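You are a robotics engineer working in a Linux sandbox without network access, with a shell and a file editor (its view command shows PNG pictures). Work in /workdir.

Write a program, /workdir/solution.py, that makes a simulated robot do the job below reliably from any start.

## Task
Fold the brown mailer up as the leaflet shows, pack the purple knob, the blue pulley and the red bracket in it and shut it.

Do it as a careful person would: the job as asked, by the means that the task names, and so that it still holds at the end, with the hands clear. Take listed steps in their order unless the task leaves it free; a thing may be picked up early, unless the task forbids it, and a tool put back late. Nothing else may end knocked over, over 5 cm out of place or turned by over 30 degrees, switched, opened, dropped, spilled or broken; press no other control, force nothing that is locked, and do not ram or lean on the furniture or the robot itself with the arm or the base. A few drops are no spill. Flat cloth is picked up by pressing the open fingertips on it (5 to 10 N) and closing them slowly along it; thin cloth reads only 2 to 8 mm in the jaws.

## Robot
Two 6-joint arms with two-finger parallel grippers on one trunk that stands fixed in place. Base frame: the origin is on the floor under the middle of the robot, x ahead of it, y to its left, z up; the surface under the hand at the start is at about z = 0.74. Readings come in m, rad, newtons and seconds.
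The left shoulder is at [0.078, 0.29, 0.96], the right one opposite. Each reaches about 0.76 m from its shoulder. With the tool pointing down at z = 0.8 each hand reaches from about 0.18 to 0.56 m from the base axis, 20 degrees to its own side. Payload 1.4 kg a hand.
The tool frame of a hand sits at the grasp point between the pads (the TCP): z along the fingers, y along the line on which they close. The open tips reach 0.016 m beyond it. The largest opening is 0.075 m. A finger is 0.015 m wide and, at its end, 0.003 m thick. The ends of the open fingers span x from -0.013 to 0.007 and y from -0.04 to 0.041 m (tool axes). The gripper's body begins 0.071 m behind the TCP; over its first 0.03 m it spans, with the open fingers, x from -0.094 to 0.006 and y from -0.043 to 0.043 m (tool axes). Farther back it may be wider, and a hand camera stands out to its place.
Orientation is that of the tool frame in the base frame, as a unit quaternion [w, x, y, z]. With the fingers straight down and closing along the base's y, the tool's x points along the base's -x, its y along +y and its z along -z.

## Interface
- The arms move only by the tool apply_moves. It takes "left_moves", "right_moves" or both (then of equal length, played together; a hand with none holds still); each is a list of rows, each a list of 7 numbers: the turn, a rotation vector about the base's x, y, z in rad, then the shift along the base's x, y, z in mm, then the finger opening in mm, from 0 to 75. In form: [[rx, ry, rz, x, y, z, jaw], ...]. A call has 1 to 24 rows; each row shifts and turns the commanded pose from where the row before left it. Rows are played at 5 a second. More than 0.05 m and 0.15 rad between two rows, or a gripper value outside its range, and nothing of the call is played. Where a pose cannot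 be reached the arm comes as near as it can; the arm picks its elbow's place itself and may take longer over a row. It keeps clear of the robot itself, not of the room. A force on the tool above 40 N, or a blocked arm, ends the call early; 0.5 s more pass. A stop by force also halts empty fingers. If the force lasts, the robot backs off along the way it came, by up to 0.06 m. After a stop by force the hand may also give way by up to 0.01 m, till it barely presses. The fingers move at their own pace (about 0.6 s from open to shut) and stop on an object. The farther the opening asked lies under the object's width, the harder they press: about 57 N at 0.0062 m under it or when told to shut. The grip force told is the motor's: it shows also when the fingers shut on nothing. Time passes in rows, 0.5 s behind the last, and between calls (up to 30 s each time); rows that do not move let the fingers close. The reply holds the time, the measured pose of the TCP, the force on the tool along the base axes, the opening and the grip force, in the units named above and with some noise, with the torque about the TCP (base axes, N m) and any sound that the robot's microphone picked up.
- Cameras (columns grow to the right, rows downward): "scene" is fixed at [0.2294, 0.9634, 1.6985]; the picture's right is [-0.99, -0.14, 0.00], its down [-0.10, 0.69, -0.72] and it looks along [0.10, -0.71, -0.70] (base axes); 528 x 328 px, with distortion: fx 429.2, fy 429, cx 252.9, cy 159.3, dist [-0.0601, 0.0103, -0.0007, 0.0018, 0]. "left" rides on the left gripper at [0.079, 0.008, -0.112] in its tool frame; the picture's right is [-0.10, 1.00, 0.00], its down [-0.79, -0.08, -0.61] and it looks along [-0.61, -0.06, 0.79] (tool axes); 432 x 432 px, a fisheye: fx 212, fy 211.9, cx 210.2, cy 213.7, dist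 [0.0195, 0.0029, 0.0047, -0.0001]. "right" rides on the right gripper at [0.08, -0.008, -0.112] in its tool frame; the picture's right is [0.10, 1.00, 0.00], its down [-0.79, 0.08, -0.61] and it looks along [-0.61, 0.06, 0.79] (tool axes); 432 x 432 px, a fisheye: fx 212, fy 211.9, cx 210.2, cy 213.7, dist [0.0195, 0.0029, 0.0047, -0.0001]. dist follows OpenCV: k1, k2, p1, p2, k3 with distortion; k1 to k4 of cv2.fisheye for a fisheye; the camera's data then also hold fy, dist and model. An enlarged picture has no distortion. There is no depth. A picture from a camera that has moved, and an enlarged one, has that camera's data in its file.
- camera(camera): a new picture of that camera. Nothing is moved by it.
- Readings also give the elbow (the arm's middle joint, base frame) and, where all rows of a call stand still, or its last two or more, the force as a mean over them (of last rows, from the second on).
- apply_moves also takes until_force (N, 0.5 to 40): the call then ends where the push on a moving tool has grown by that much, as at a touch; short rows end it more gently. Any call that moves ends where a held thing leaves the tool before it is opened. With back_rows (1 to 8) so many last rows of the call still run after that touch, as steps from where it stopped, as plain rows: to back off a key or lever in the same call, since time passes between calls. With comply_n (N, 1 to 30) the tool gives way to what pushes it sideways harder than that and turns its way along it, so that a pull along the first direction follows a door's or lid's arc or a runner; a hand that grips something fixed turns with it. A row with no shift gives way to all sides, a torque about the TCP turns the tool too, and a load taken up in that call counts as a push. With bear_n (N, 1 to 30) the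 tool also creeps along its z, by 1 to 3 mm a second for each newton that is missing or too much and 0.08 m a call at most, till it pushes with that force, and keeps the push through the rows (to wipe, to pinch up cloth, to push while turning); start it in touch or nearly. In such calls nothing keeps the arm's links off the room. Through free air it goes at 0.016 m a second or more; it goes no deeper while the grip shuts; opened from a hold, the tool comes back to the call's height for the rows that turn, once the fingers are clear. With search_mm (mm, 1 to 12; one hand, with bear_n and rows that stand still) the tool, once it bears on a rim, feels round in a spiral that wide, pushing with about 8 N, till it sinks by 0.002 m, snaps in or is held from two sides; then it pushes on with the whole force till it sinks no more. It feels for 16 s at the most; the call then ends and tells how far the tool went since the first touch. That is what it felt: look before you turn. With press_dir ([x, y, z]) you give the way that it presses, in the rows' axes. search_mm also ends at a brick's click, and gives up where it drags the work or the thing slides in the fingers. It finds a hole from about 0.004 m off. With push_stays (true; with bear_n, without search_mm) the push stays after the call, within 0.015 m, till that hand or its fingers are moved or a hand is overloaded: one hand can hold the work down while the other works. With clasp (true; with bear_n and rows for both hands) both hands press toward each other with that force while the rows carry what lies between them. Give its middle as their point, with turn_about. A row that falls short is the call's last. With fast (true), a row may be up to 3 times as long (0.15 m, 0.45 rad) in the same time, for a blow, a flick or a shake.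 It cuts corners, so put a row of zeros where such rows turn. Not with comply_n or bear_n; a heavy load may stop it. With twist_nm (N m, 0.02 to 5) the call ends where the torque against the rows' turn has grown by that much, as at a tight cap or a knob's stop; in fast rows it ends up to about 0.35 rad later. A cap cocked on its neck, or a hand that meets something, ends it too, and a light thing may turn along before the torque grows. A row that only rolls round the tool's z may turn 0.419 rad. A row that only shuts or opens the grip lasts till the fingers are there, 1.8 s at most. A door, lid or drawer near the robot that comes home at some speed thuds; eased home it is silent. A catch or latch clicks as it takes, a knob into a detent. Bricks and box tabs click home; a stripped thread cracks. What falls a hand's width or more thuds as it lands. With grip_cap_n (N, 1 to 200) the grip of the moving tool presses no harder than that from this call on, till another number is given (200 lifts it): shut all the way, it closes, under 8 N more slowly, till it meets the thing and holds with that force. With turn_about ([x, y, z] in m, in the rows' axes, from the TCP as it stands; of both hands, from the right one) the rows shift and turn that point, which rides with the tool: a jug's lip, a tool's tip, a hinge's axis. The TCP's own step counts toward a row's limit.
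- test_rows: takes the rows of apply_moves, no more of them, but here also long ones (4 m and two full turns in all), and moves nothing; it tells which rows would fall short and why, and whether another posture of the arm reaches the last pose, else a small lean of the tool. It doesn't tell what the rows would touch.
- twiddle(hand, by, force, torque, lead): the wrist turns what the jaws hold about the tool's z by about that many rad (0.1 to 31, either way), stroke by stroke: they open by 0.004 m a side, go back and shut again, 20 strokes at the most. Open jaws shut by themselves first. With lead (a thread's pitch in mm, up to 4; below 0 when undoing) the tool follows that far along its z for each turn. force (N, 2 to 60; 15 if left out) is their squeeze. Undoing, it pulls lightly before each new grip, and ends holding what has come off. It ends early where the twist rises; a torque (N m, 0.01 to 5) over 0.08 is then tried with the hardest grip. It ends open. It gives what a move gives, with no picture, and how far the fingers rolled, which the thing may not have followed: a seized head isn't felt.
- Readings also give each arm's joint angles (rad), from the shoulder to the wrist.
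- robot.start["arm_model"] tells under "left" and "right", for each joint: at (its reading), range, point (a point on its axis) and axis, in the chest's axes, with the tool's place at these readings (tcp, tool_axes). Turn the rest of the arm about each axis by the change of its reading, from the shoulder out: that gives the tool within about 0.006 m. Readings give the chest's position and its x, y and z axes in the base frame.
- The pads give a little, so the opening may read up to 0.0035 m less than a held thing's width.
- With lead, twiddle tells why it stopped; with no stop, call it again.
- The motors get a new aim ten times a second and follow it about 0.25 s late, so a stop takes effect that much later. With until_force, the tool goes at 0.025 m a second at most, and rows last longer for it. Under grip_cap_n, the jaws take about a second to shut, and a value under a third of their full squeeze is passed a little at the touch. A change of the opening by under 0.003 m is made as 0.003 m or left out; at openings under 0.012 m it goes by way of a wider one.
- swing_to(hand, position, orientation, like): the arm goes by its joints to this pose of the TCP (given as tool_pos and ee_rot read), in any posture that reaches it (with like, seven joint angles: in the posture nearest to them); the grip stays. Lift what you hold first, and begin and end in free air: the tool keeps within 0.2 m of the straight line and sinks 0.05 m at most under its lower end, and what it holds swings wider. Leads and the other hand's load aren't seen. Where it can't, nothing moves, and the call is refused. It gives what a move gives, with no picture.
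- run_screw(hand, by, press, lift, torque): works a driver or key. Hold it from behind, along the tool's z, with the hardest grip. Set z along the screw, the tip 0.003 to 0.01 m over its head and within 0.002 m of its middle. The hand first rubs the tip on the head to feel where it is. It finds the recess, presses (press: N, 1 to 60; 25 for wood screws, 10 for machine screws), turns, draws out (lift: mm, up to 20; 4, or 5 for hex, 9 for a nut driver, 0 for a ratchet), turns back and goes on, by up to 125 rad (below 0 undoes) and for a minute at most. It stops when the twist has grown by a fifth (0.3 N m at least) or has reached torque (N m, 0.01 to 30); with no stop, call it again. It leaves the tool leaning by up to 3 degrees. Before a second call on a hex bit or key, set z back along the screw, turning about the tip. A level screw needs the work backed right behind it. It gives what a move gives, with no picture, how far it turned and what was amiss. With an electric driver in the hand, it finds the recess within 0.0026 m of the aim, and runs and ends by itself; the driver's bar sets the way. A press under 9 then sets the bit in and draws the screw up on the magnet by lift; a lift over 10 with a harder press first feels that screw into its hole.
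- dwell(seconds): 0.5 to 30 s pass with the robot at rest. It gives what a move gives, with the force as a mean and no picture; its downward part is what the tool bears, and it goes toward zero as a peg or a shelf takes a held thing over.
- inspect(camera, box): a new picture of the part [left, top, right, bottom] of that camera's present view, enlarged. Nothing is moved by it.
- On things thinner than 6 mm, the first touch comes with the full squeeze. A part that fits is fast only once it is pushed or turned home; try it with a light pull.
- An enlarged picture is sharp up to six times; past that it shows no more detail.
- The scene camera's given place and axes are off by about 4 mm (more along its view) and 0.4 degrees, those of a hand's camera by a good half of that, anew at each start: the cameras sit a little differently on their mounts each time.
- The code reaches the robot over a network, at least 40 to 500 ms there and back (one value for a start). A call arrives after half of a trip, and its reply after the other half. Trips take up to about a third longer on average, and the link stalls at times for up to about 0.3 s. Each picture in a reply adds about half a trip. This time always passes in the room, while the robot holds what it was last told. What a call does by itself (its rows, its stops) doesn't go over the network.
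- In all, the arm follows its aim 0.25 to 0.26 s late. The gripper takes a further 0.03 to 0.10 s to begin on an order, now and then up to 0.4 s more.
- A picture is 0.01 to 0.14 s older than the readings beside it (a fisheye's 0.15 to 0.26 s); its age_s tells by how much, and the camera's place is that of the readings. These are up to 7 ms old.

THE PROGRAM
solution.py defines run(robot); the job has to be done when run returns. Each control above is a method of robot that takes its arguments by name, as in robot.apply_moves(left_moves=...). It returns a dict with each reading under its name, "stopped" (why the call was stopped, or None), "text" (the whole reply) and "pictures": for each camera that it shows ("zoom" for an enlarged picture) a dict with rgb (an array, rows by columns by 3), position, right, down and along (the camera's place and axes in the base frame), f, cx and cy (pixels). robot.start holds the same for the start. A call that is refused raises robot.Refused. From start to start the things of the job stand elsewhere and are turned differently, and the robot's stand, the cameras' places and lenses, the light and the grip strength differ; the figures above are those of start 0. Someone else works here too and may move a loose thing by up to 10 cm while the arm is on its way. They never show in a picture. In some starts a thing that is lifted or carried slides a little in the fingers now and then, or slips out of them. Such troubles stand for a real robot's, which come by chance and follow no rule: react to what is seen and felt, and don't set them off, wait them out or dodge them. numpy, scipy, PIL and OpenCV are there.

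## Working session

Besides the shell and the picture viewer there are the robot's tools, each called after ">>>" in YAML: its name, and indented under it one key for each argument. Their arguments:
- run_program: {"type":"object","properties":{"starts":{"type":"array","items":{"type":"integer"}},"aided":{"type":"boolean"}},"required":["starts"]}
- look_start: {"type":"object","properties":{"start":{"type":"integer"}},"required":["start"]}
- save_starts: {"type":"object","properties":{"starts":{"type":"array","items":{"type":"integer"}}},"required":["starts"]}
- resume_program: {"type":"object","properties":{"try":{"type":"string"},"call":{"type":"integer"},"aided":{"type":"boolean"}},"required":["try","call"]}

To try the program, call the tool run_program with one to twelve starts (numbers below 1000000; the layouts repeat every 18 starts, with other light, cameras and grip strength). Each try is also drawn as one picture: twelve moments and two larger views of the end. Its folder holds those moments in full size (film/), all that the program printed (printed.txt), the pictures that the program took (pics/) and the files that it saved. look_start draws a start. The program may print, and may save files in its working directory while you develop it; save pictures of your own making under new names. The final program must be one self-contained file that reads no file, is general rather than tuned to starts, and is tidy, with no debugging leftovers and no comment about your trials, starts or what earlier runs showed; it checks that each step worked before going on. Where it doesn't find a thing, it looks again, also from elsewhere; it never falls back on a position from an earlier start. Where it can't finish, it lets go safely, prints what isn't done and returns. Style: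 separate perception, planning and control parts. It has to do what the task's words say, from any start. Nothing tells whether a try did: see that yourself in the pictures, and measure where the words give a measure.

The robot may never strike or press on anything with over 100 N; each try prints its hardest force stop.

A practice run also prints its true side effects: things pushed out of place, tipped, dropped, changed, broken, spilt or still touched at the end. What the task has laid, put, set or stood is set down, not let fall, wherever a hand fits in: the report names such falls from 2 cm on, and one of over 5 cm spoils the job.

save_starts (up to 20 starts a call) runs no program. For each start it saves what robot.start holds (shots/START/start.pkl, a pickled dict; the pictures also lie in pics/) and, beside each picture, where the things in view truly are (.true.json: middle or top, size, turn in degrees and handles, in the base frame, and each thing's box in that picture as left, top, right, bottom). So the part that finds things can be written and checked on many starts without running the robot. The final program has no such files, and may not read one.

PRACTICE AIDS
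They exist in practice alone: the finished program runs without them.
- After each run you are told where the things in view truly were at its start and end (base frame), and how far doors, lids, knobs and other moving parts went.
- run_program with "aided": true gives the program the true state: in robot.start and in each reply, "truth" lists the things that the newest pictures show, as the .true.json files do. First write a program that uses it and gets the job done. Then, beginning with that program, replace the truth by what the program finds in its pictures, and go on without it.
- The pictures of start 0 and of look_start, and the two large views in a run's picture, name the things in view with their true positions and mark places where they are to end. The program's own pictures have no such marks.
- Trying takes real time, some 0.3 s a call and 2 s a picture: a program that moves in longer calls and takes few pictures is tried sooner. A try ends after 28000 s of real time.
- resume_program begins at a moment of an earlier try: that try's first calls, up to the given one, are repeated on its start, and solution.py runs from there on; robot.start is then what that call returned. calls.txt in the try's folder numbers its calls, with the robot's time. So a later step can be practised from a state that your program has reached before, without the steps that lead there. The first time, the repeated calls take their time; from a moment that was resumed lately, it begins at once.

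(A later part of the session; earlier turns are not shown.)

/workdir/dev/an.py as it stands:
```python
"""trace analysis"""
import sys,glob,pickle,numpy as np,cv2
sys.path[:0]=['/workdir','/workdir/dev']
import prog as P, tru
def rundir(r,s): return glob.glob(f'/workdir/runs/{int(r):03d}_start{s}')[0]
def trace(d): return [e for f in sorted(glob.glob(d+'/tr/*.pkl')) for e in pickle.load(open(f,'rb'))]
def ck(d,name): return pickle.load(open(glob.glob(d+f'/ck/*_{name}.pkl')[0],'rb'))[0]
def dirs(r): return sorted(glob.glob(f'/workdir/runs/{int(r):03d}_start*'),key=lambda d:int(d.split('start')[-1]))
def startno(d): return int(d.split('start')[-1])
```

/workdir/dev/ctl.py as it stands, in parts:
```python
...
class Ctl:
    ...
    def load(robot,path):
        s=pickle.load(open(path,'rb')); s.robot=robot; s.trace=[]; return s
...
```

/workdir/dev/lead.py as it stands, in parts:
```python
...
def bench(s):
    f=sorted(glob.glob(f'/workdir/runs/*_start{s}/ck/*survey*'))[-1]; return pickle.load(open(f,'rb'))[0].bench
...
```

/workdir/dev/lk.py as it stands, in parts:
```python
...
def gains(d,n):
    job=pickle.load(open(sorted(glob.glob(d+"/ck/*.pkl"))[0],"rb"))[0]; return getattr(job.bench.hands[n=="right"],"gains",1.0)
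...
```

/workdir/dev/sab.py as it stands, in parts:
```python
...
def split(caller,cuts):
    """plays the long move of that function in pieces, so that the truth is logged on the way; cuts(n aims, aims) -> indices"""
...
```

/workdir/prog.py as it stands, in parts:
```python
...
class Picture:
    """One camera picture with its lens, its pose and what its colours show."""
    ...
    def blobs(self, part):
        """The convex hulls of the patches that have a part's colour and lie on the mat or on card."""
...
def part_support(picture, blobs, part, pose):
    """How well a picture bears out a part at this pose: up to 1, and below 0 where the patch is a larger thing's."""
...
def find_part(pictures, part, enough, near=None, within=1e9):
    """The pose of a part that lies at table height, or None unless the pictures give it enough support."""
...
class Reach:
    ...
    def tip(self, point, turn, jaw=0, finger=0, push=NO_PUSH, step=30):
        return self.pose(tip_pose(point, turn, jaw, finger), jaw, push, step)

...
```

```bash
cd /workdir && python3 - <<'E'
import pickle,numpy as np
np.set_printoptions(precision=3,suppress=True,linewidth=160)
for n in list(range(287,297))+[300,305,309]:
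    name,kw,r=pickle.load(open(f'runs/088_start308/rec/{n:04d}.pkl','rb'))
    print(n,name,{k:(len(v),np.array(v)[0].round(2).tolist()) for k,v in kw.items() if k=='right_moves'})
    if name=='test_rows': print('    ',r['text'][:420])
    elif name=='apply_moves': print('    ',r['right_tool_pos'],r['right_joint angles'],r['right_elbow'],r['right_wrist_force'])
E
python3 dev/pt.py 88 308 223 240 | cut -c1-200 | head; tail -5 runs/088_start308/calls.txt | cut -c1-150; cat dev/body.py | head -30
```

```text
287 test_rows {'right_moves': (24, [0.0, 0.0, 0.0, 0.0, 0.0, 0.0, 0.0])}
     every row is in reach
288 apply_moves {'right_moves': (24, [0.0, 0.0, 0.0, 0.0, 0.0, 0.0, 0.0])}
     [0.3788, -0.2378, 0.7785] [0.227, 0.314, 0.0, 2.396, -0.019, 1.703, 0.253] [0.1589, -0.277, 1.2109] [-1.5, -0.6, 11.2]
289 test_rows {'right_moves': (5, [0.0, 0.0, 0.0, 0.0, 0.0, 0.0, 0.0])}
     every row is in reach
290 apply_moves {'right_moves': (5, [0.0, 0.0, 0.0, 0.0, 0.0, 0.0, 0.0])}
     [0.3788, -0.2378, 0.7785] [0.227, 0.314, 0.0, 2.396, -0.019, 1.703, 0.253] [0.1589, -0.277, 1.2109] [-2.6, -1.3, 14.6]
291 test_rows {'right_moves': (7, [0.0, 0.0, 0.0, 0.0, 0.0, 0.0, 0.0])}
     every row is in reach
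292 apply_moves {'right_moves': (7, [0.0, 0.0, 0.0, 0.0, 0.0, 0.0, 0.0])}
     [0.3787, -0.2378, 0.7785] [0.227, 0.314, 0.0, 2.396, -0.019, 1.703, 0.253] [0.1589, -0.277, 1.2109] [-2.0, -2.4, 11.8]
293 test_rows {'right_moves': (8, [0.02, -0.09, -0.0, 21.43, 3.94, 17.07, 0.0])}
     every row is in reach
294 apply_moves {'right_moves': (8, [0.02, -0.09, -0.0, 21.43, 3.94, 17.07, 0.0])}
     [0.3376, -0.2355, 0.7794] [0.298, 0.204, 0.0, 2.546, -0.028, 1.81, 0.476] [0.13, -0.278, 1.2179] [2.3, -0.3, 13.1]
295 test_rows {'right_moves': (1, [-0.02, 0.14, -0.01, -37.65, -7.44, -21.79, 0.0])}
     right hand would fall short: row 1 (row 1: the arm would meet the robot's body; short by 0.043 m and 0.14 rad; no clear posture reaches the last pose from here; it does with the tool turned by [-0.14, 0.209, -0.052] rad about the base axes)
296 test_rows {'right_moves': (1, [-0.01, 0.11, -0.01, -28.02, -5.46, -17.29, 0.0])}
     right hand would fall short: row 1 (row 1: the arm would meet the robot's body; short by 0.033 m and 0.105 rad; no clear posture reaches the last pose from here; it does with the tool turned by [-0.14, 0.209, -0.07] rad about the base axes)
300 test_rows {'right_moves': (7, [-0.02, 0.14, -0.01, -37.65, -7.44, -21.79, 0.0])}
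     right hand would fall short: row 1 (row 1: the arm would meet the robot's body; short by 0.043 m and 0.14 rad; no clear posture reaches the last pose from here; it does with the tool turned by [-0.14, 0.209, -0.052] rad about the base axes)
305 test_rows {'right_moves': (14, [0.0, 0.12, 0.09, -38.97, -6.05, -3.22, 0.0])}
     right hand would fall short: row 1, 2, 3, 4 (row 1: the arm would meet the robot's body; short by 0.039 m and 0.14 rad; another posture of the arm reaches the last pose)
309 test_rows {'right_moves': (14, [0.02, 0.03, 0.09, -13.34, 0.52, 8.07, 0.0])}
     right hand would fall short: row 1, 2, 3, 4, 5, 6, 7, 8, 9, 10, 11, 12, 13 (row 1: the arm would meet the robot's body; short by 0.016 m and 0.087 rad; another posture of the arm reaches the last pose)
223 342s press_top:1957 T(398,-32,-1) d[-2,-4,0,0,0,0] F89 B88 oR90 tR80/75 iR99/105 feR90 be-9 beR90 |L e4,0,0 r1 w2.4 |R e-4,-1,-1 r0 w0.0
   # 223 STEP folding the first side True
223 342s folding the first side T(398,-32,-1) d[-2,-4,0,0,0,0]
   # 223 TROUBLE second_side
225 344s slide_by_wall:2061 T(398,-32,-1) d[8,65,0,0,0,-10] |L e4,0,0 r1 w2.4 |R e-4,0,-2 r1 w0.0
226 344s LOOK slide_by_wall:2061 T(398,-32,-1) d[-4,2,0,0,0,0] fit 208 0.88
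228 351s take_side_wall:2052 T(398,-32,-1) d[-4,2,0,0,0,0] |L e4,0,0 r1 w2.4 |R e-1,3,3 r1 w8.7
230 353s slide_by_wall:2064 T(398,-32,-1) d[-4,2,0,0,0,0] |L e1,0,0 r0 w36.6 |R e-1,3,3 r1 w8.7
232 356s slide_by_wall:2067 T(398,-32,-1) d[-4,2,0,0,0,0] |L e-1,1,0 r0 w36.6 |R e-1,3,3 r1 w8.7
234 359s slide_by_wall:2069 T(391,-134,0) d[-4,6,1,1,0,0] |L e-1,0,-3 r0 w36.6 |R e-3,5,1 r1 w8.7
330 473.8 s test_rows
331 474.0 s test_rows
332 474.2 s test_rows
333 474.4 s test_rows
334 474.6 s test_rows
from geo import *
def _box(x,y,z,step=14):
    g=[np.linspace(a,b,max(2,int(np.ceil((b-a)/step))+1)) for a,b in (x,y,z)]
    P=np.stack(np.meshgrid(*g,indexing='ij'),-1); m=np.ones(P.shape[:3],bool); m[1:-1,1:-1,1:-1]=False
    return P[m]
def _tube(a,b,r,step=16):
    a,b=np.array(a,float),np.array(b,float); d=unit(b-a); e=unit(np.cross(d,[0.31,0.57,0.76])); f=np.cross(d,e)
    t=np.linspace(0,2*np.pi,max(6,int(2*np.pi*r/step)),endpoint=False); ring=r*(np.cos(t)[:,None]*e+np.sin(t)[:,None]*f)
    n=max(2,int(np.linalg.norm(b-a)/step)+2)
    return np.concatenate([(np.linspace(a,b,n)[:,None]+ring).reshape(-1,3),[a,b]])
def _finger():
    z=np.array([16,8,0,-10,-20,-30,-41,-47,-60.]); back=np.array([-7,-15,-23,-32,-42,-52,-70,-92,-92.]); th=np.array([2.5,4,5.5,9,13,18,22,24,24])
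    return np.array([(x,y,zz) for zz,b,t in zip(z,back,th) for x in np.linspace(b,5,int((5-b)/10)+2) for y in (0,t)])
FINGER=_finger()
PALM=np.concatenate([_box((-96,8),(-45,45),(-96,-71)),_tube((-44,0,-96),(-44,0,-196),30),_box((-14,75),(-14,14),(-128,-116)),_box((66,98),(-24,24),(-138,-100))])
RAIL=_box((-92,6),(-46,36),(-71,-61),20)
def hand_points(jaw):
    f=np.concatenate([FINGER,RAIL])+[0,jaw/2,0]
    return np.concatenate([f,f*[1,-1,1],PALM])
def arm_points(kin,q):
    T,p,a=kin.chain(q); W=app(T,[-44,0,-166]); d=unit(p[4]-W)
    return np.concatenate([_tube(W+20*d,W+85*d,31,22),_tube(p[3]-35*a[3],p[3]+35*a[3],33,22),_tube(p[3],W+45*d,25,22),_tube(p[2],p[3],33,30),_tube(p[2]-45*a[2],p[2]+45*a[2],40,30),_tube(p[1],p[2],35,30)])
```

View /workdir/runs/088_start308/film.png

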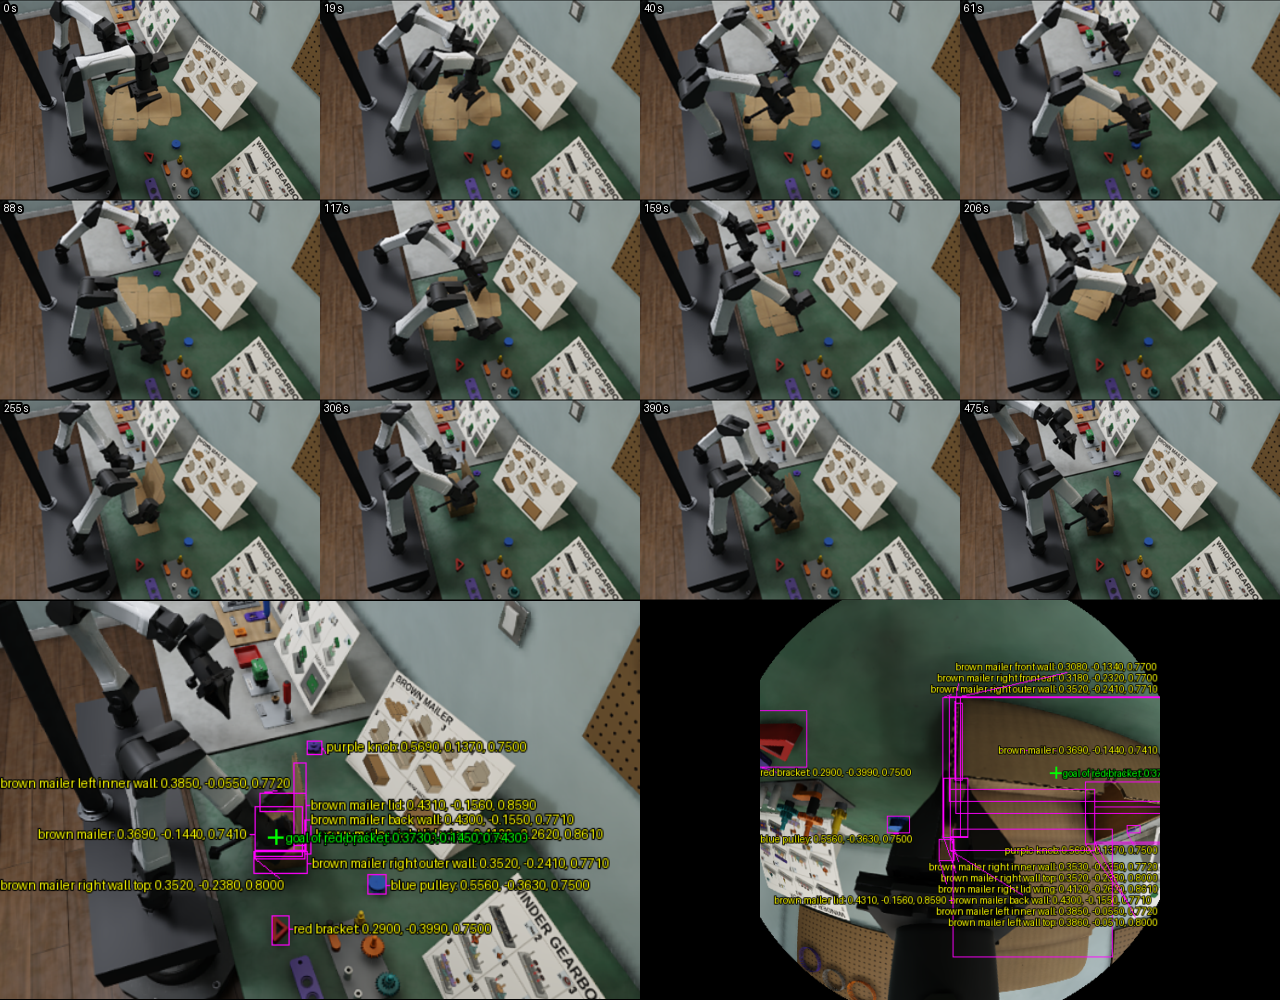

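```bash
cd /workdir && cat > dev/closeups.py <<'E'
"""collects the close-up pictures of parts with the belief and the truth"""
import sys,glob,pickle; sys.path.insert(0,'/workdir/dev')
import an,numpy as np; P=an.P
out=[]
for d in sorted(glob.glob('/workdir/runs/0[6-9]*_start*')):
    if not glob.glob(d+'/tr/*.pkl'): continue
    try: tr=an.trace(d)
    except Exception as x: continue
    last=None; merged={}; gains={}
    try:
        job=an.ck(d,'survey'); gains={h.name:h.gains for h in job.bench.hands}
    except Exception: continue
    for i,e in enumerate(tr):
        if e['kind']=='move': last=e
        if e['kind']=='raw' and last and last['tag'].split(':')[0] in('pick','set_down') and e['call']==last['call']+1 and e['camera'] in last['moved']:
            h=last['hands'][e['camera']]; tip=h['tool'][:3,3]
            truth={t['name']:t for t in (e.get('truth') or [])}
            kind=last['tag'].split(':')[0]
            if kind=='pick': name=min(last['parts'],key=lambda n:np.linalg.norm(last['parts'][n][:2,3]-tip[:2])); belief=last['parts'][name]
            else:
                nxt=next((x for x in tr[i:] if 'parts' in x),None)
                if nxt is None: continue
                name=min(nxt['parts'],key=lambda n:np.linalg.norm(nxt['parts'][n][:2,3]-tip[:2])); belief=nxt['parts'][name]
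            out.append(dict(d=d[14:],call=e['call'],kind=kind,name=name,belief=belief,data=e['data'],pose=h['camera'],gains=gains[e['camera']],truth=truth.get(name)))
pickle.dump(out,open('/tmp/closeups.pkl','wb'))
print(len(out),len({o['d'].split('start')[1] for o in out}),sum(o['kind']=='pick' for o in out),sum(o['truth'] is not None for o in out)); print(next(o['truth'] for o in out if o['truth']))
E
time python3 dev/closeups.py
```

```text
887 68 465 759
{'name': 'purple knob', 'centre': [0.405, 0.378, 0.75], 'size': [0.044, 0.046, 0.02], 'yaw': -165.0, 'tilt': 0, 'foot_top_z': [0.74, 0.76]}
real	0m13.356s
user	0m3.734s
sys	0m2.459s
```

```bash
cd /workdir && cat > dev/closeeval.py <<'E'
import sys,pickle,importlib; sys.path[:0]=['/workdir','/workdir/dev']
import numpy as np,cv2
from multiprocessing import Pool
P=importlib.import_module(sys.argv[1])
C=pickle.load(open('/tmp/closeups.pkl','rb'))
def one(i):
    o=C[i]; part=next(p for p in P.PARTS if p.name==o['name']); pic=P.Picture(o['data'],o['pose'],o['gains'])
    near=o['belief'][:3,3]
    pose=P.find_part([pic],part,-9,near,160 if o['kind']=='pick' else 80)
    if pose is None: return 0,None
    try: bl=pic.blobs(part,near)
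    except TypeError: bl=pic.blobs(part)
    return P.part_support(pic,bl,part,pose),pose
if __name__=='__main__':
    R=Pool(2).map(one,range(len(C)),20); pickle.dump(R,open(f'/tmp/ce_{sys.argv[1]}.pkl','wb'))
    for kind,need in (('pick',0.25),('set_down',0.08)):
        for name in ('purple knob','blue pulley','red bracket'):
            I=[i for i,o in enumerate(C) if o['kind']==kind and o['name']==name]; s=np.array([R[i][0] for i in I])
            print(kind,name,len(I),'support pct',np.percentile(s,[0,2,5,10,50]).round(2),'fails',[(C[i]['d'],C[i]['call']) for i in I if R[i][0]<=need][:8],int((s<=need).sum()))
E
time python3 dev/closeeval.py prog_086
```

```text
pick purple knob 151 support pct [0.   0.   0.   0.59 0.8 ] fails [('073_start139456', 34), ('085_start380314', 34), ('088_start298', 34), ('088_start298', 44), ('088_start298', 54), ('088_start298', 68), ('088_start298', 82), ('088_start298', 92)] 14
pick blue pulley 142 support pct [0.46 0.49 0.53 0.75 0.88] fails [] 0
pick red bracket 172 support pct [0.34 0.39 0.45 0.55 0.75] fails [] 0
set_down purple knob 131 support pct [0.65 0.68 0.72 0.75 0.84] fails [] 0
set_down blue pulley 135 support pct [0.19 0.24 0.26 0.27 0.83] fails [] 0
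set_down red bracket 156 support pct [0.   0.41 0.43 0.49 0.68] fails [('088_start304', 363)] 1
real	0m18.557s
user	0m33.839s
sys	0m1.857s
```

```bash
cd /workdir && ls && md5sum solution.py prog.py dev/validated_086.py dev/prog_086.py && wc -l src/*
```

```text
__pycache__
dev
pics
prog.py
runs
shots
solution.py
src
start0
view
897ecf80a690e9c012356817ee904188  solution.py
897ecf80a690e9c012356817ee904188  prog.py
897ecf80a690e9c012356817ee904188  dev/validated_086.py
897ecf80a690e9c012356817ee904188  dev/prog_086.py
   133 src/1_geometry.py
   270 src/2_models.py
   357 src/3_perception.py
   259 src/4_control.py
   395 src/5_planning.py
   207 src/6_bench.py
   744 src/7_steps.py
   106 src/9_job.py
  2471 total
```

```bash
cd /workdir && cat src/3_perception.py
```

```text
# ======================================================================================
# Perception
# ======================================================================================

CARD_COLOUR = np.array([1.22, 1.0, 0.73])
PLAINLY_MORE = 8
HALF_HIDDEN, ONE_SIGHTING, SEVERAL_SIGHTINGS = 0.08, 0.25, 0.85  # the support that a part needs from the pictures


def ramp(values, zero, one):
    return np.clip((values - zero) / (one - zero), 0, 1)


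def given_pose(data):
    """A camera's pose as the picture's data state it."""
    axes = np.stack([data["right"], data["down"], data["along"]], 1)
    return make_pose(nearest_rotation(axes), 1000 * np.array(data["position"]))


def grey_gains(data):
    """The gains that make the grey wrist, at the foot of a hand camera's picture, come out grey."""
    rows, columns = data["rgb"].shape[:2]
    wrist = data["rgb"][int(0.81 * rows):int(0.98 * rows), int(0.43 * columns):int(0.57 * columns)].mean((0, 1)) + 1
    return np.clip(wrist[1] / wrist, 0.75, 1.33)


def balanced(rgb, gains):
    """Takes the camera's colour cast out, roughly by these gains and finely by the card in view; glare stays as it is."""
    rough, value = np.float32(rgb * gains), rgb.max(2)
    hue, saturation, _ = cv2.split(cv2.cvtColor(rough, cv2.COLOR_RGB2HSV))
    card = rough[(np.abs(hue - 33) < 10) & (saturation > 0.2) & (value > 90) & (value < 245)]
    if len(card) > 1500:
        gains = gains * np.clip(CARD_COLOUR / np.median(card / card[:, 1:2], 0), 0.88, 1.13)
    return np.float32(rgb * (1 + (gains - 1) * ramp(value, 252, 235)[..., None]))


class Picture:
    """One camera picture with its lens, its pose and what its colours show."""

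    def __init__(self, data, pose=None, gains=1.0):
        self.pose = given_pose(data) if pose is None else pose
        self.focal = np.array([data["f"], data["fy"]])
        self.centre = np.array([data["cx"], data["cy"]])
        self.distortion = np.array(data["dist"], float)
        self.fisheye = data["model"] == "fisheye"
        self.rgb = balanced(cv2.GaussianBlur(data["rgb"].astype(np.float32), (0, 0), 0.7), gains)
        hue, self.saturation, self.value = cv2.split(cv2.cvtColor(self.rgb, cv2.COLOR_RGB2HSV))
        self.hue = hue / 2
        glaring_card = self.coloured(10, 33, 0.13) * ramp(self.value, 240, 252)
        self.card = np.maximum(self.coloured(7, 26, 0.24) * ramp(self.value, 28, 40), glaring_card)
        self.mat = self.coloured(38, 92, 0.14) * ramp(self.value, 18, 28)
        pale = ramp(self.saturation, 0.22, 0.17) * ramp(self.value, 115, 135) * (1 - glaring_card)
        self.background = np.maximum(self.mat, pale)
        self.evidence = cv2.resize(self.card - self.background, None, fx=0.25, fy=0.25, interpolation=cv2.INTER_AREA)

    def coloured(self, low, high, saturation):
        away = np.abs((self.hue - (low + high) / 2 + 90) % 180 - 90) - (high - low) / 2
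        return ramp(away, 2, -2) * ramp(self.saturation, saturation - 0.03, saturation + 0.03)

    def _pixels(self, seen):
        k = self.distortion
        if self.fisheye:
            radius = np.maximum(np.hypot(seen[..., 0], seen[..., 1]), 1e-9)
            angle = np.arctan2(radius, seen[..., 2])
            square = np.minimum(angle, 1.5) ** 2
            bent = angle * (1 + square * (k[0] + square * (k[1] + square * (k[2] + square * k[3]))))
            return seen[..., :2] * (bent / radius)[..., None] * self.focal + self.centre
        x, y = np.moveaxis(seen[..., :2] / np.maximum(seen[..., 2:], 1e-6), -1, 0)
        square = x * x + y * y
        gain = 1 + square * (k[0] + square * (k[1] + square * k[4]))
        bent = [x * gain + 2 * k[2] * x * y + k[3] * (square + 2 * x * x),
                y * gain + 2 * k[3] * x * y + k[2] * (square + 2 * y * y)]
        return np.stack(bent, -1) * self.focal + self.centre

    def project(self, points):
        return self._pixels(transform(inverse(self.pose), points))

    def on_plane(self, pixel, height):
        """The point at this height that a pixel shows, or None if the pixel looks above it."""
        plain = guess = (np.asarray(pixel, float) - self.centre) / self.focal
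        for _ in range(6):
            angle = max(np.linalg.norm(guess), 1e-9)
            ray = np.r_[guess * np.sin(angle) / angle, np.cos(angle)] if self.fisheye else np.r_[guess, 1]
            guess = guess + plain - (self._pixels(ray) - self.centre) / self.focal
        ray = self.pose[:3, :3] @ ray
        return self.pose[:3, 3] + ray * (height - self.pose[2, 3]) / ray[2] if ray[2] < -0.1 else None

    @staticmethod
    def sample(image, pixels):
        return cv2.remap(image, pixels.astype(np.float32), None, cv2.INTER_LINEAR, borderMode=cv2.BORDER_CONSTANT)

    def cover(self, loops, scale=1.0):
        """The mask of the pixels that these polygons cover."""
        mask = np.zeros([int(round(size * scale)) for size in self.hue.shape], np.uint8)
        pixels = np.clip((self.project(np.concatenate(loops)) + 0.5) * scale - 0.5, -2000, 2000)
        for polygon in np.split(np.int32(pixels * 8), np.cumsum([len(loop) for loop in loops])[:-1]):
            cv2.fillPoly(mask, [polygon], 1, shift=3)
        return mask

    def blobs(self, part):
        """The convex hulls of the patches that have a part's colour and lie on the mat or on card."""
        def on_ground(hull):
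            rim = np.linspace(hull, np.roll(hull, 1, 0), 4).reshape(-1, 2)
            return self.sample(ground, (rim + 5 * unit(rim - rim.mean(0)))[None]).mean() > 0.4

        ground = np.maximum(self.mat, self.card)
        mask = np.uint8(self.coloured(*part.hues, 0.3) * ramp(self.value, 28, 40) > 0.5)
        mask = cv2.erode(mask, cv2.getStructuringElement(cv2.MORPH_CROSS, (3, 3)))
        contours, _ = cv2.findContours(mask, cv2.RETR_EXTERNAL, cv2.CHAIN_APPROX_SIMPLE)
        hulls = [cv2.convexHull(contour).reshape(-1, 2).astype(np.float32) for contour in contours]
        return [hull for hull in hulls if cv2.contourArea(hull) > 15 and on_ground(hull)]


class Outline:
    """Points along the edges of the mailer's panels, for matching it with pictures."""

    def __init__(self, spacing=7, loop_spacing=30):
        points, normals, owners, self.loops = [], [], [], {}
        for index, (name, panel) in enumerate(PANELS.items()):
            loop = []
            for start, end in zip(panel.outline, np.roll(panel.outline, -1, 0)):
                length, along = np.linalg.norm(end - start), unit(end - start)
                loop += list(np.linspace(start, end, int(length / loop_spacing) + 2)[:-1])
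                count = int(round((length - 3) / spacing)) if length > 8 else 0
                for distance in 1.5 + (length - 3) * (np.arange(count) + 0.5) / max(count, 1):
                    points.append([*(start + along * distance), CARD / 2])
                    normals.append([along[1], -along[0], 0])
                    owners.append(index)
            self.loops[name] = np.c_[loop, np.full(len(loop), CARD / 2)]
        self.points, self.normals, self.owners = np.array(points), np.array(normals), np.array(owners)

    def polygons(self, box):
        return [transform(box.panel(name), loop) for name, loop in self.loops.items()]

    def edges(self, box):
        """The points, their outward directions and their panels' normals in the base frame."""
        frames = np.array([box.panel(name) for name in PANELS])[self.owners]
        turned = [np.einsum("nij,nj->ni", frames[:, :3, :3], local) for local in (self.points, self.normals)]
        return turned[0] + frames[:, :3, 3], turned[1], frames[:, :3, 2]


OUTLINE = Outline()

# Spreads of a box's pose: shifts along, then turns about the base's x, y and z.
ON_TABLE = (12, 12, 1, 0.6, 0.6, 5)
SLIGHTLY_RAISED = (15, 15, 5, 3, 4, 6)
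IN_THE_AIR = (20, 20, 15, 8, 8, 8)
UNCALIBRATED = (80, 80, 60, 10, 10, 15)

Sighting = namedtuple("Sighting", "box hits agreement")


def match_edges(picture, box, reach):
    """Looks across the box's silhouette for the border between card and background.

    Returns the points' indices, their places, the pixels found, the directions of search and
    for how many other points the picture plainly shows no border.
    """
    points, outward, faces = OUTLINE.edges(box)
    pixels = picture.project(points)
    along = unit(picture.project(points + np.cross(faces, outward)) - pixels)
    across = np.stack([along[:, 1], -along[:, 0]], 1)
    across *= np.sign(np.sum(across * (picture.project(points + outward) - pixels), 1))[:, None]
    outer_face = np.sign(np.sum(across * (picture.project(points + faces) - pixels), 1))
    points = points + faces * outer_face[:, None] * CARD / 2
    pixels = picture.project(points)

    def strip(image, offsets, chosen=slice(None)):
        return picture.sample(image, pixels[chosen, None] + across[chosen, None] * offsets[None, :, None])

    in_view = np.all((pixels > 4) & (pixels < np.array(picture.hue.shape[::-1]) - 5), 1)
    rim = np.flatnonzero(in_view & ~strip(picture.cover(OUTLINE.polygons(box)), np.array([2.5, 4.5, 7])).any(1))
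    if not len(rim):
        return rim, points[rim], pixels[rim], across[rim], 0
    margin = 16
    offsets = np.arange(-2 * reach - margin, 2 * reach + margin + 1) / 2
    card, background, rgb = (strip(image, offsets, rim) for image in (picture.card, picture.background, picture.rgb))

    def window(profile, first, last):
        return np.stack([profile[:, margin + k:profile.shape[1] - margin + k] for k in range(first, last + 1)])

    contrast = np.linalg.norm(window(rgb, 2, 2)[0] - window(rgb, -2, -2)[0], axis=-1)
    inside = (window(card, -16, -3).max(0) > 0.6) & (window(background, -9, -4).mean(0) < 0.35)
    outside = window(background, 4, 9).mean(0) > 0.55
    offsets = offsets[margin:-margin]
    merit = contrast * inside * outside * np.exp(-0.5 * (offsets / reach) ** 2)
    best, rows = np.clip(merit.argmax(1), 1, len(offsets) - 2), np.arange(len(rim))
    before, peak, after = (contrast[rows, best + k] for k in (-1, 0, 1))
    offset = offsets[best] + 0.5 * np.clip(0.5 * (before - after) / np.minimum(before - 2 * peak + after, -1e-6), -1, 1)
    hit = merit[rows, best] > 6
    plain = np.maximum(card.mean(1), background.mean(1)) > 0.85
    chosen = rim[hit]
    return chosen, points[chosen], pixels[chosen] + across[chosen] * offset[hit, None], across[chosen], np.sum(plain & ~hit)


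def fit_box(pictures, guess, pose_spread=ON_TABLE, fold_spreads=None, reaches=(24, 16, 11, 7, 5, 3, 3)):
    """Fits the box's pose and the named creases to its silhouettes, starting from a guess."""
    fold_spreads = fold_spreads or {}
    spreads = np.r_[pose_spread, list(fold_spreads.values())]
    moves = {crease: np.array([crease in lineage(name) for name in PANELS]) for crease in fold_spreads}
    change, box, hits, misses = np.zeros(len(spreads)), guess, 0, 0
    for reach in reaches:
        rows, errors, misses = [np.zeros((0, len(spreads)))], [np.zeros(0)], 0
        for picture in pictures:
            chosen, points, found, across, missed = match_edges(picture, box, reach)
            pixels = picture.project(points)
            slope = np.stack([np.sum(across * (picture.project(points + step) - pixels), 1) for step in np.eye(3)], 1)
            columns = [slope, np.radians(np.cross(points - box.pose[:3, 3], slope))]
            for crease, moved in moves.items():
                frame, panel = box.panel(crease), PANELS[crease]
                swing = np.cross(frame[:3, :3] @ panel.axis, points - transform(frame, panel.hinge))
                columns.append(np.radians(np.sum(swing * slope, 1) * moved[OUTLINE.owners[chosen]])[:, None])
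            rows.append(np.hstack(columns))
            errors.append(np.sum(across * (found - pixels), 1))
            misses += missed
        rows, errors, step = np.vstack(rows), np.concatenate(errors), np.zeros(len(spreads))
        noise = 1.5 + 0.5 * reach
        for round_ in range(4):
            weights = 1 / (1 + ((errors - rows @ step) / ((0.25 if round_ else 1) * reach)) ** 2) / noise ** 2
            step = np.linalg.solve(rows.T @ (rows * weights[:, None]) + np.diag(spreads ** -2.0),
                                   rows.T @ (weights * errors) - change / spreads ** 2)
        change = change + step
        pose = make_pose(rotation(np.radians(step[3:6])) @ box.pose[:3, :3], box.pose[:3, 3] + step[:3])
        box = Box(pose, {**box.folds, **{crease: box[crease] + angle for crease, angle in zip(moves, step[6:])}})
        hits = np.sum(np.abs(errors - rows @ step) < 2)
        misses += len(errors) - hits
    return Sighting(box, int(hits), hits / max(hits + misses, 1))


def card_score(pictures, polygons):
    """How much more card than background these polygons cover, in blocks of 4 by 4 pixels."""
    return sum(float(np.sum(picture.evidence * picture.cover(polygons, 0.25))) for picture in pictures)


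def search_box(pictures, guess, spans, steps):
    """Tries a grid of shifts and turns on the table; returns the box that covers the most card."""
    polygons = OUTLINE.polygons(guess)
    grids = [np.arange(-(span // step), span // step + 1) * step for span, step in zip(spans, steps)]
    motions = [shift(x, y) @ turn_about(guess.pose[:3, 3], (0, 0, 1), yaw) for x, y, yaw in itertools.product(*grids)]
    best = max(motions, key=lambda motion: card_score(pictures, [transform(motion, loop) for loop in polygons]))
    return guess.placed(best @ guess.pose)


def convincing(sighting, hits=45):
    return sighting.hits >= hits and sighting.agreement >= 0.62


def merit_of(sighting):
    return sighting.hits * sighting.agreement


def scan_folds(pictures, box, creases):
    """Swings one crease after another through its range, and keeps the angles that plainly cover more card."""
    def score(option):
        return card_score(pictures, OUTLINE.polygons(option))

    for _ in range(3):
        before = box
        for crease in creases:
            best = max((box.folded(**{crease: angle}) for angle in range(-40 if "ear" in crease else 0, 151, 10)), key=score)
            if score(best) > score(box) + PLAINLY_MORE * len(pictures):
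                box = best
        if box is before:
            break
    return box


def refit_box(pictures, guess, pose_spread, creases, unsure):
    """Fits the box round a guess from several starts; on the table, the unsure creases may have any angle."""
    fold_spreads = {crease: 12 if crease in unsure else 5 for crease in creases}
    free = unsure if pose_spread == ON_TABLE else []

    def best(starts):
        return max((fit_box(pictures, start, pose_spread, fold_spreads) for start in starts), key=merit_of)

    steps = [sign * spread * axis for spread, axis in zip(pose_spread, np.eye(3)) if spread > 5 for sign in (1, -1)]
    starts = [guess] + [guess.placed(shift(*step) @ guess.pose) for step in steps]
    starts += [guess.folded(**{crease: guess[crease] + angle}) for crease in unsure for angle in (12, -12)]
    sighting = best(starts + [scan_folds(pictures, guess, free)])
    for _ in range(2):
        if not convincing(sighting):
            guess = scan_folds(pictures, search_box(pictures, guess, (120, 120, 30), (20, 20, 10)), free)
            sighting = best([sighting.box, guess])
    scanned = scan_folds(pictures, sighting.box, free)
    return sighting if scanned is sighting.box else best([scanned])


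def part_support(picture, blobs, part, pose):
    """How well a picture bears out a part at this pose: up to 1, and below 0 where the patch is a larger thing's."""
    model = cv2.convexHull(picture.project(transform(pose, part.hull)).astype(np.float32)).reshape(-1, 2)
    area = cv2.contourArea(model)
    shared = [(cv2.intersectConvexConvex(model, blob)[0], cv2.contourArea(blob)) for blob in blobs]
    common, own = max([pair for pair in shared if pair[0] <= area * 1.01], default=(0, 0))
    if common <= 0:
        return 0.0
    return -0.6 * common / area if own > 1.6 * area else (common / (area + own - common)) ** 2


def find_part(pictures, part, enough, near=None, within=1e9):
    """The pose of a part that lies at table height, or None unless the pictures give it enough support."""
    views = [(picture, picture.blobs(part)) for picture in pictures]
    yaws = (0,) if part.grips is None else range(0, 360, 40)

    def cost(guess):
        return -sum(part_support(picture, blobs, part, on_table(*guess)) for picture, blobs in views)

    places = [picture.on_plane(blob.mean(0), TABLE + PART_HEIGHT / 2) for picture, blobs in views for blob in blobs]
    places = [place[:2] for place in places if place is not None and 120 < place[0] < 720 and abs(place[1]) < 680]
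    places = [place for place in places if near is None or np.linalg.norm(place - near[:2]) < within]
    if not places:
        return None
    place = min(places, key=lambda spot: cost((*spot, 0)))
    fits = []
    for yaw in yaws:
        first = np.r_[place, yaw]
        simplex = np.vstack([first, first + np.diag([6, 6, 15])])
        fits.append(minimize(cost, first, method="Nelder-Mead", options={"initial_simplex": simplex, "xatol": 0.3, "fatol": 1e-3}))
    best = min(fits, key=lambda fit: fit.fun)
    return on_table(*best.x) if -best.fun > enough else None


class TableMap:
    """A marked area of the table."""

    CELL = 10.0
    ORIGIN = np.array([100.0, -800.0])
    CELLS = ORIGIN + CELL * np.stack(np.meshgrid(np.arange(75), np.arange(161), indexing="ij"), -1)

    def __init__(self):
        self.marked = np.zeros(self.CELLS.shape[:2], bool)

    def mark_bare_mat(self, picture):
        points = np.concatenate([self.CELLS, np.full((*self.marked.shape, 1), TABLE)], -1)
        steep = unit(picture.pose[:3, 3] - points)[..., 2] > 0.3
        self.marked |= steep & (picture.sample(picture.mat, picture.project(points)) > 0.7)

    def mark_hull(self, points, grow=0):
        cells = np.int32(np.round((np.asarray(points)[:, :2] - self.ORIGIN) / self.CELL))
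        mask = cv2.fillConvexPoly(np.zeros(self.marked.shape, np.uint8), cv2.convexHull(cells[:, ::-1].copy()), 1)
        self.marked |= cv2.dilate(mask, np.ones((2 * grow + 1, 2 * grow + 1), np.uint8)) > 0

    def with_near_side(self):
        """The area together with all that lies between it and the robot: for the mat, that is free air."""
        wider = TableMap()
        wider.mark_hull(self.CELLS[self.marked])
        wider.marked = self.marked | (wider.marked.any(0) & (wider.marked.cumsum(0) < 3))
        return wider

    def depth(self, points):
        """How far each point lies inside the marked area; negative outside it."""
        area = cv2.morphologyEx(np.uint8(self.marked), cv2.MORPH_CLOSE, np.ones((3, 3), np.uint8))
        distance = cv2.distanceTransform(area, cv2.DIST_L2, 5) - cv2.distanceTransform(1 - area, cv2.DIST_L2, 5)
        index = np.round((np.asarray(points)[..., :2] - self.ORIGIN) / self.CELL).astype(int)
        index = np.clip(index, 0, np.array(area.shape) - 1)
        return self.CELL * (distance - np.sign(distance) / 2)[index[..., 0], index[..., 1]]
```

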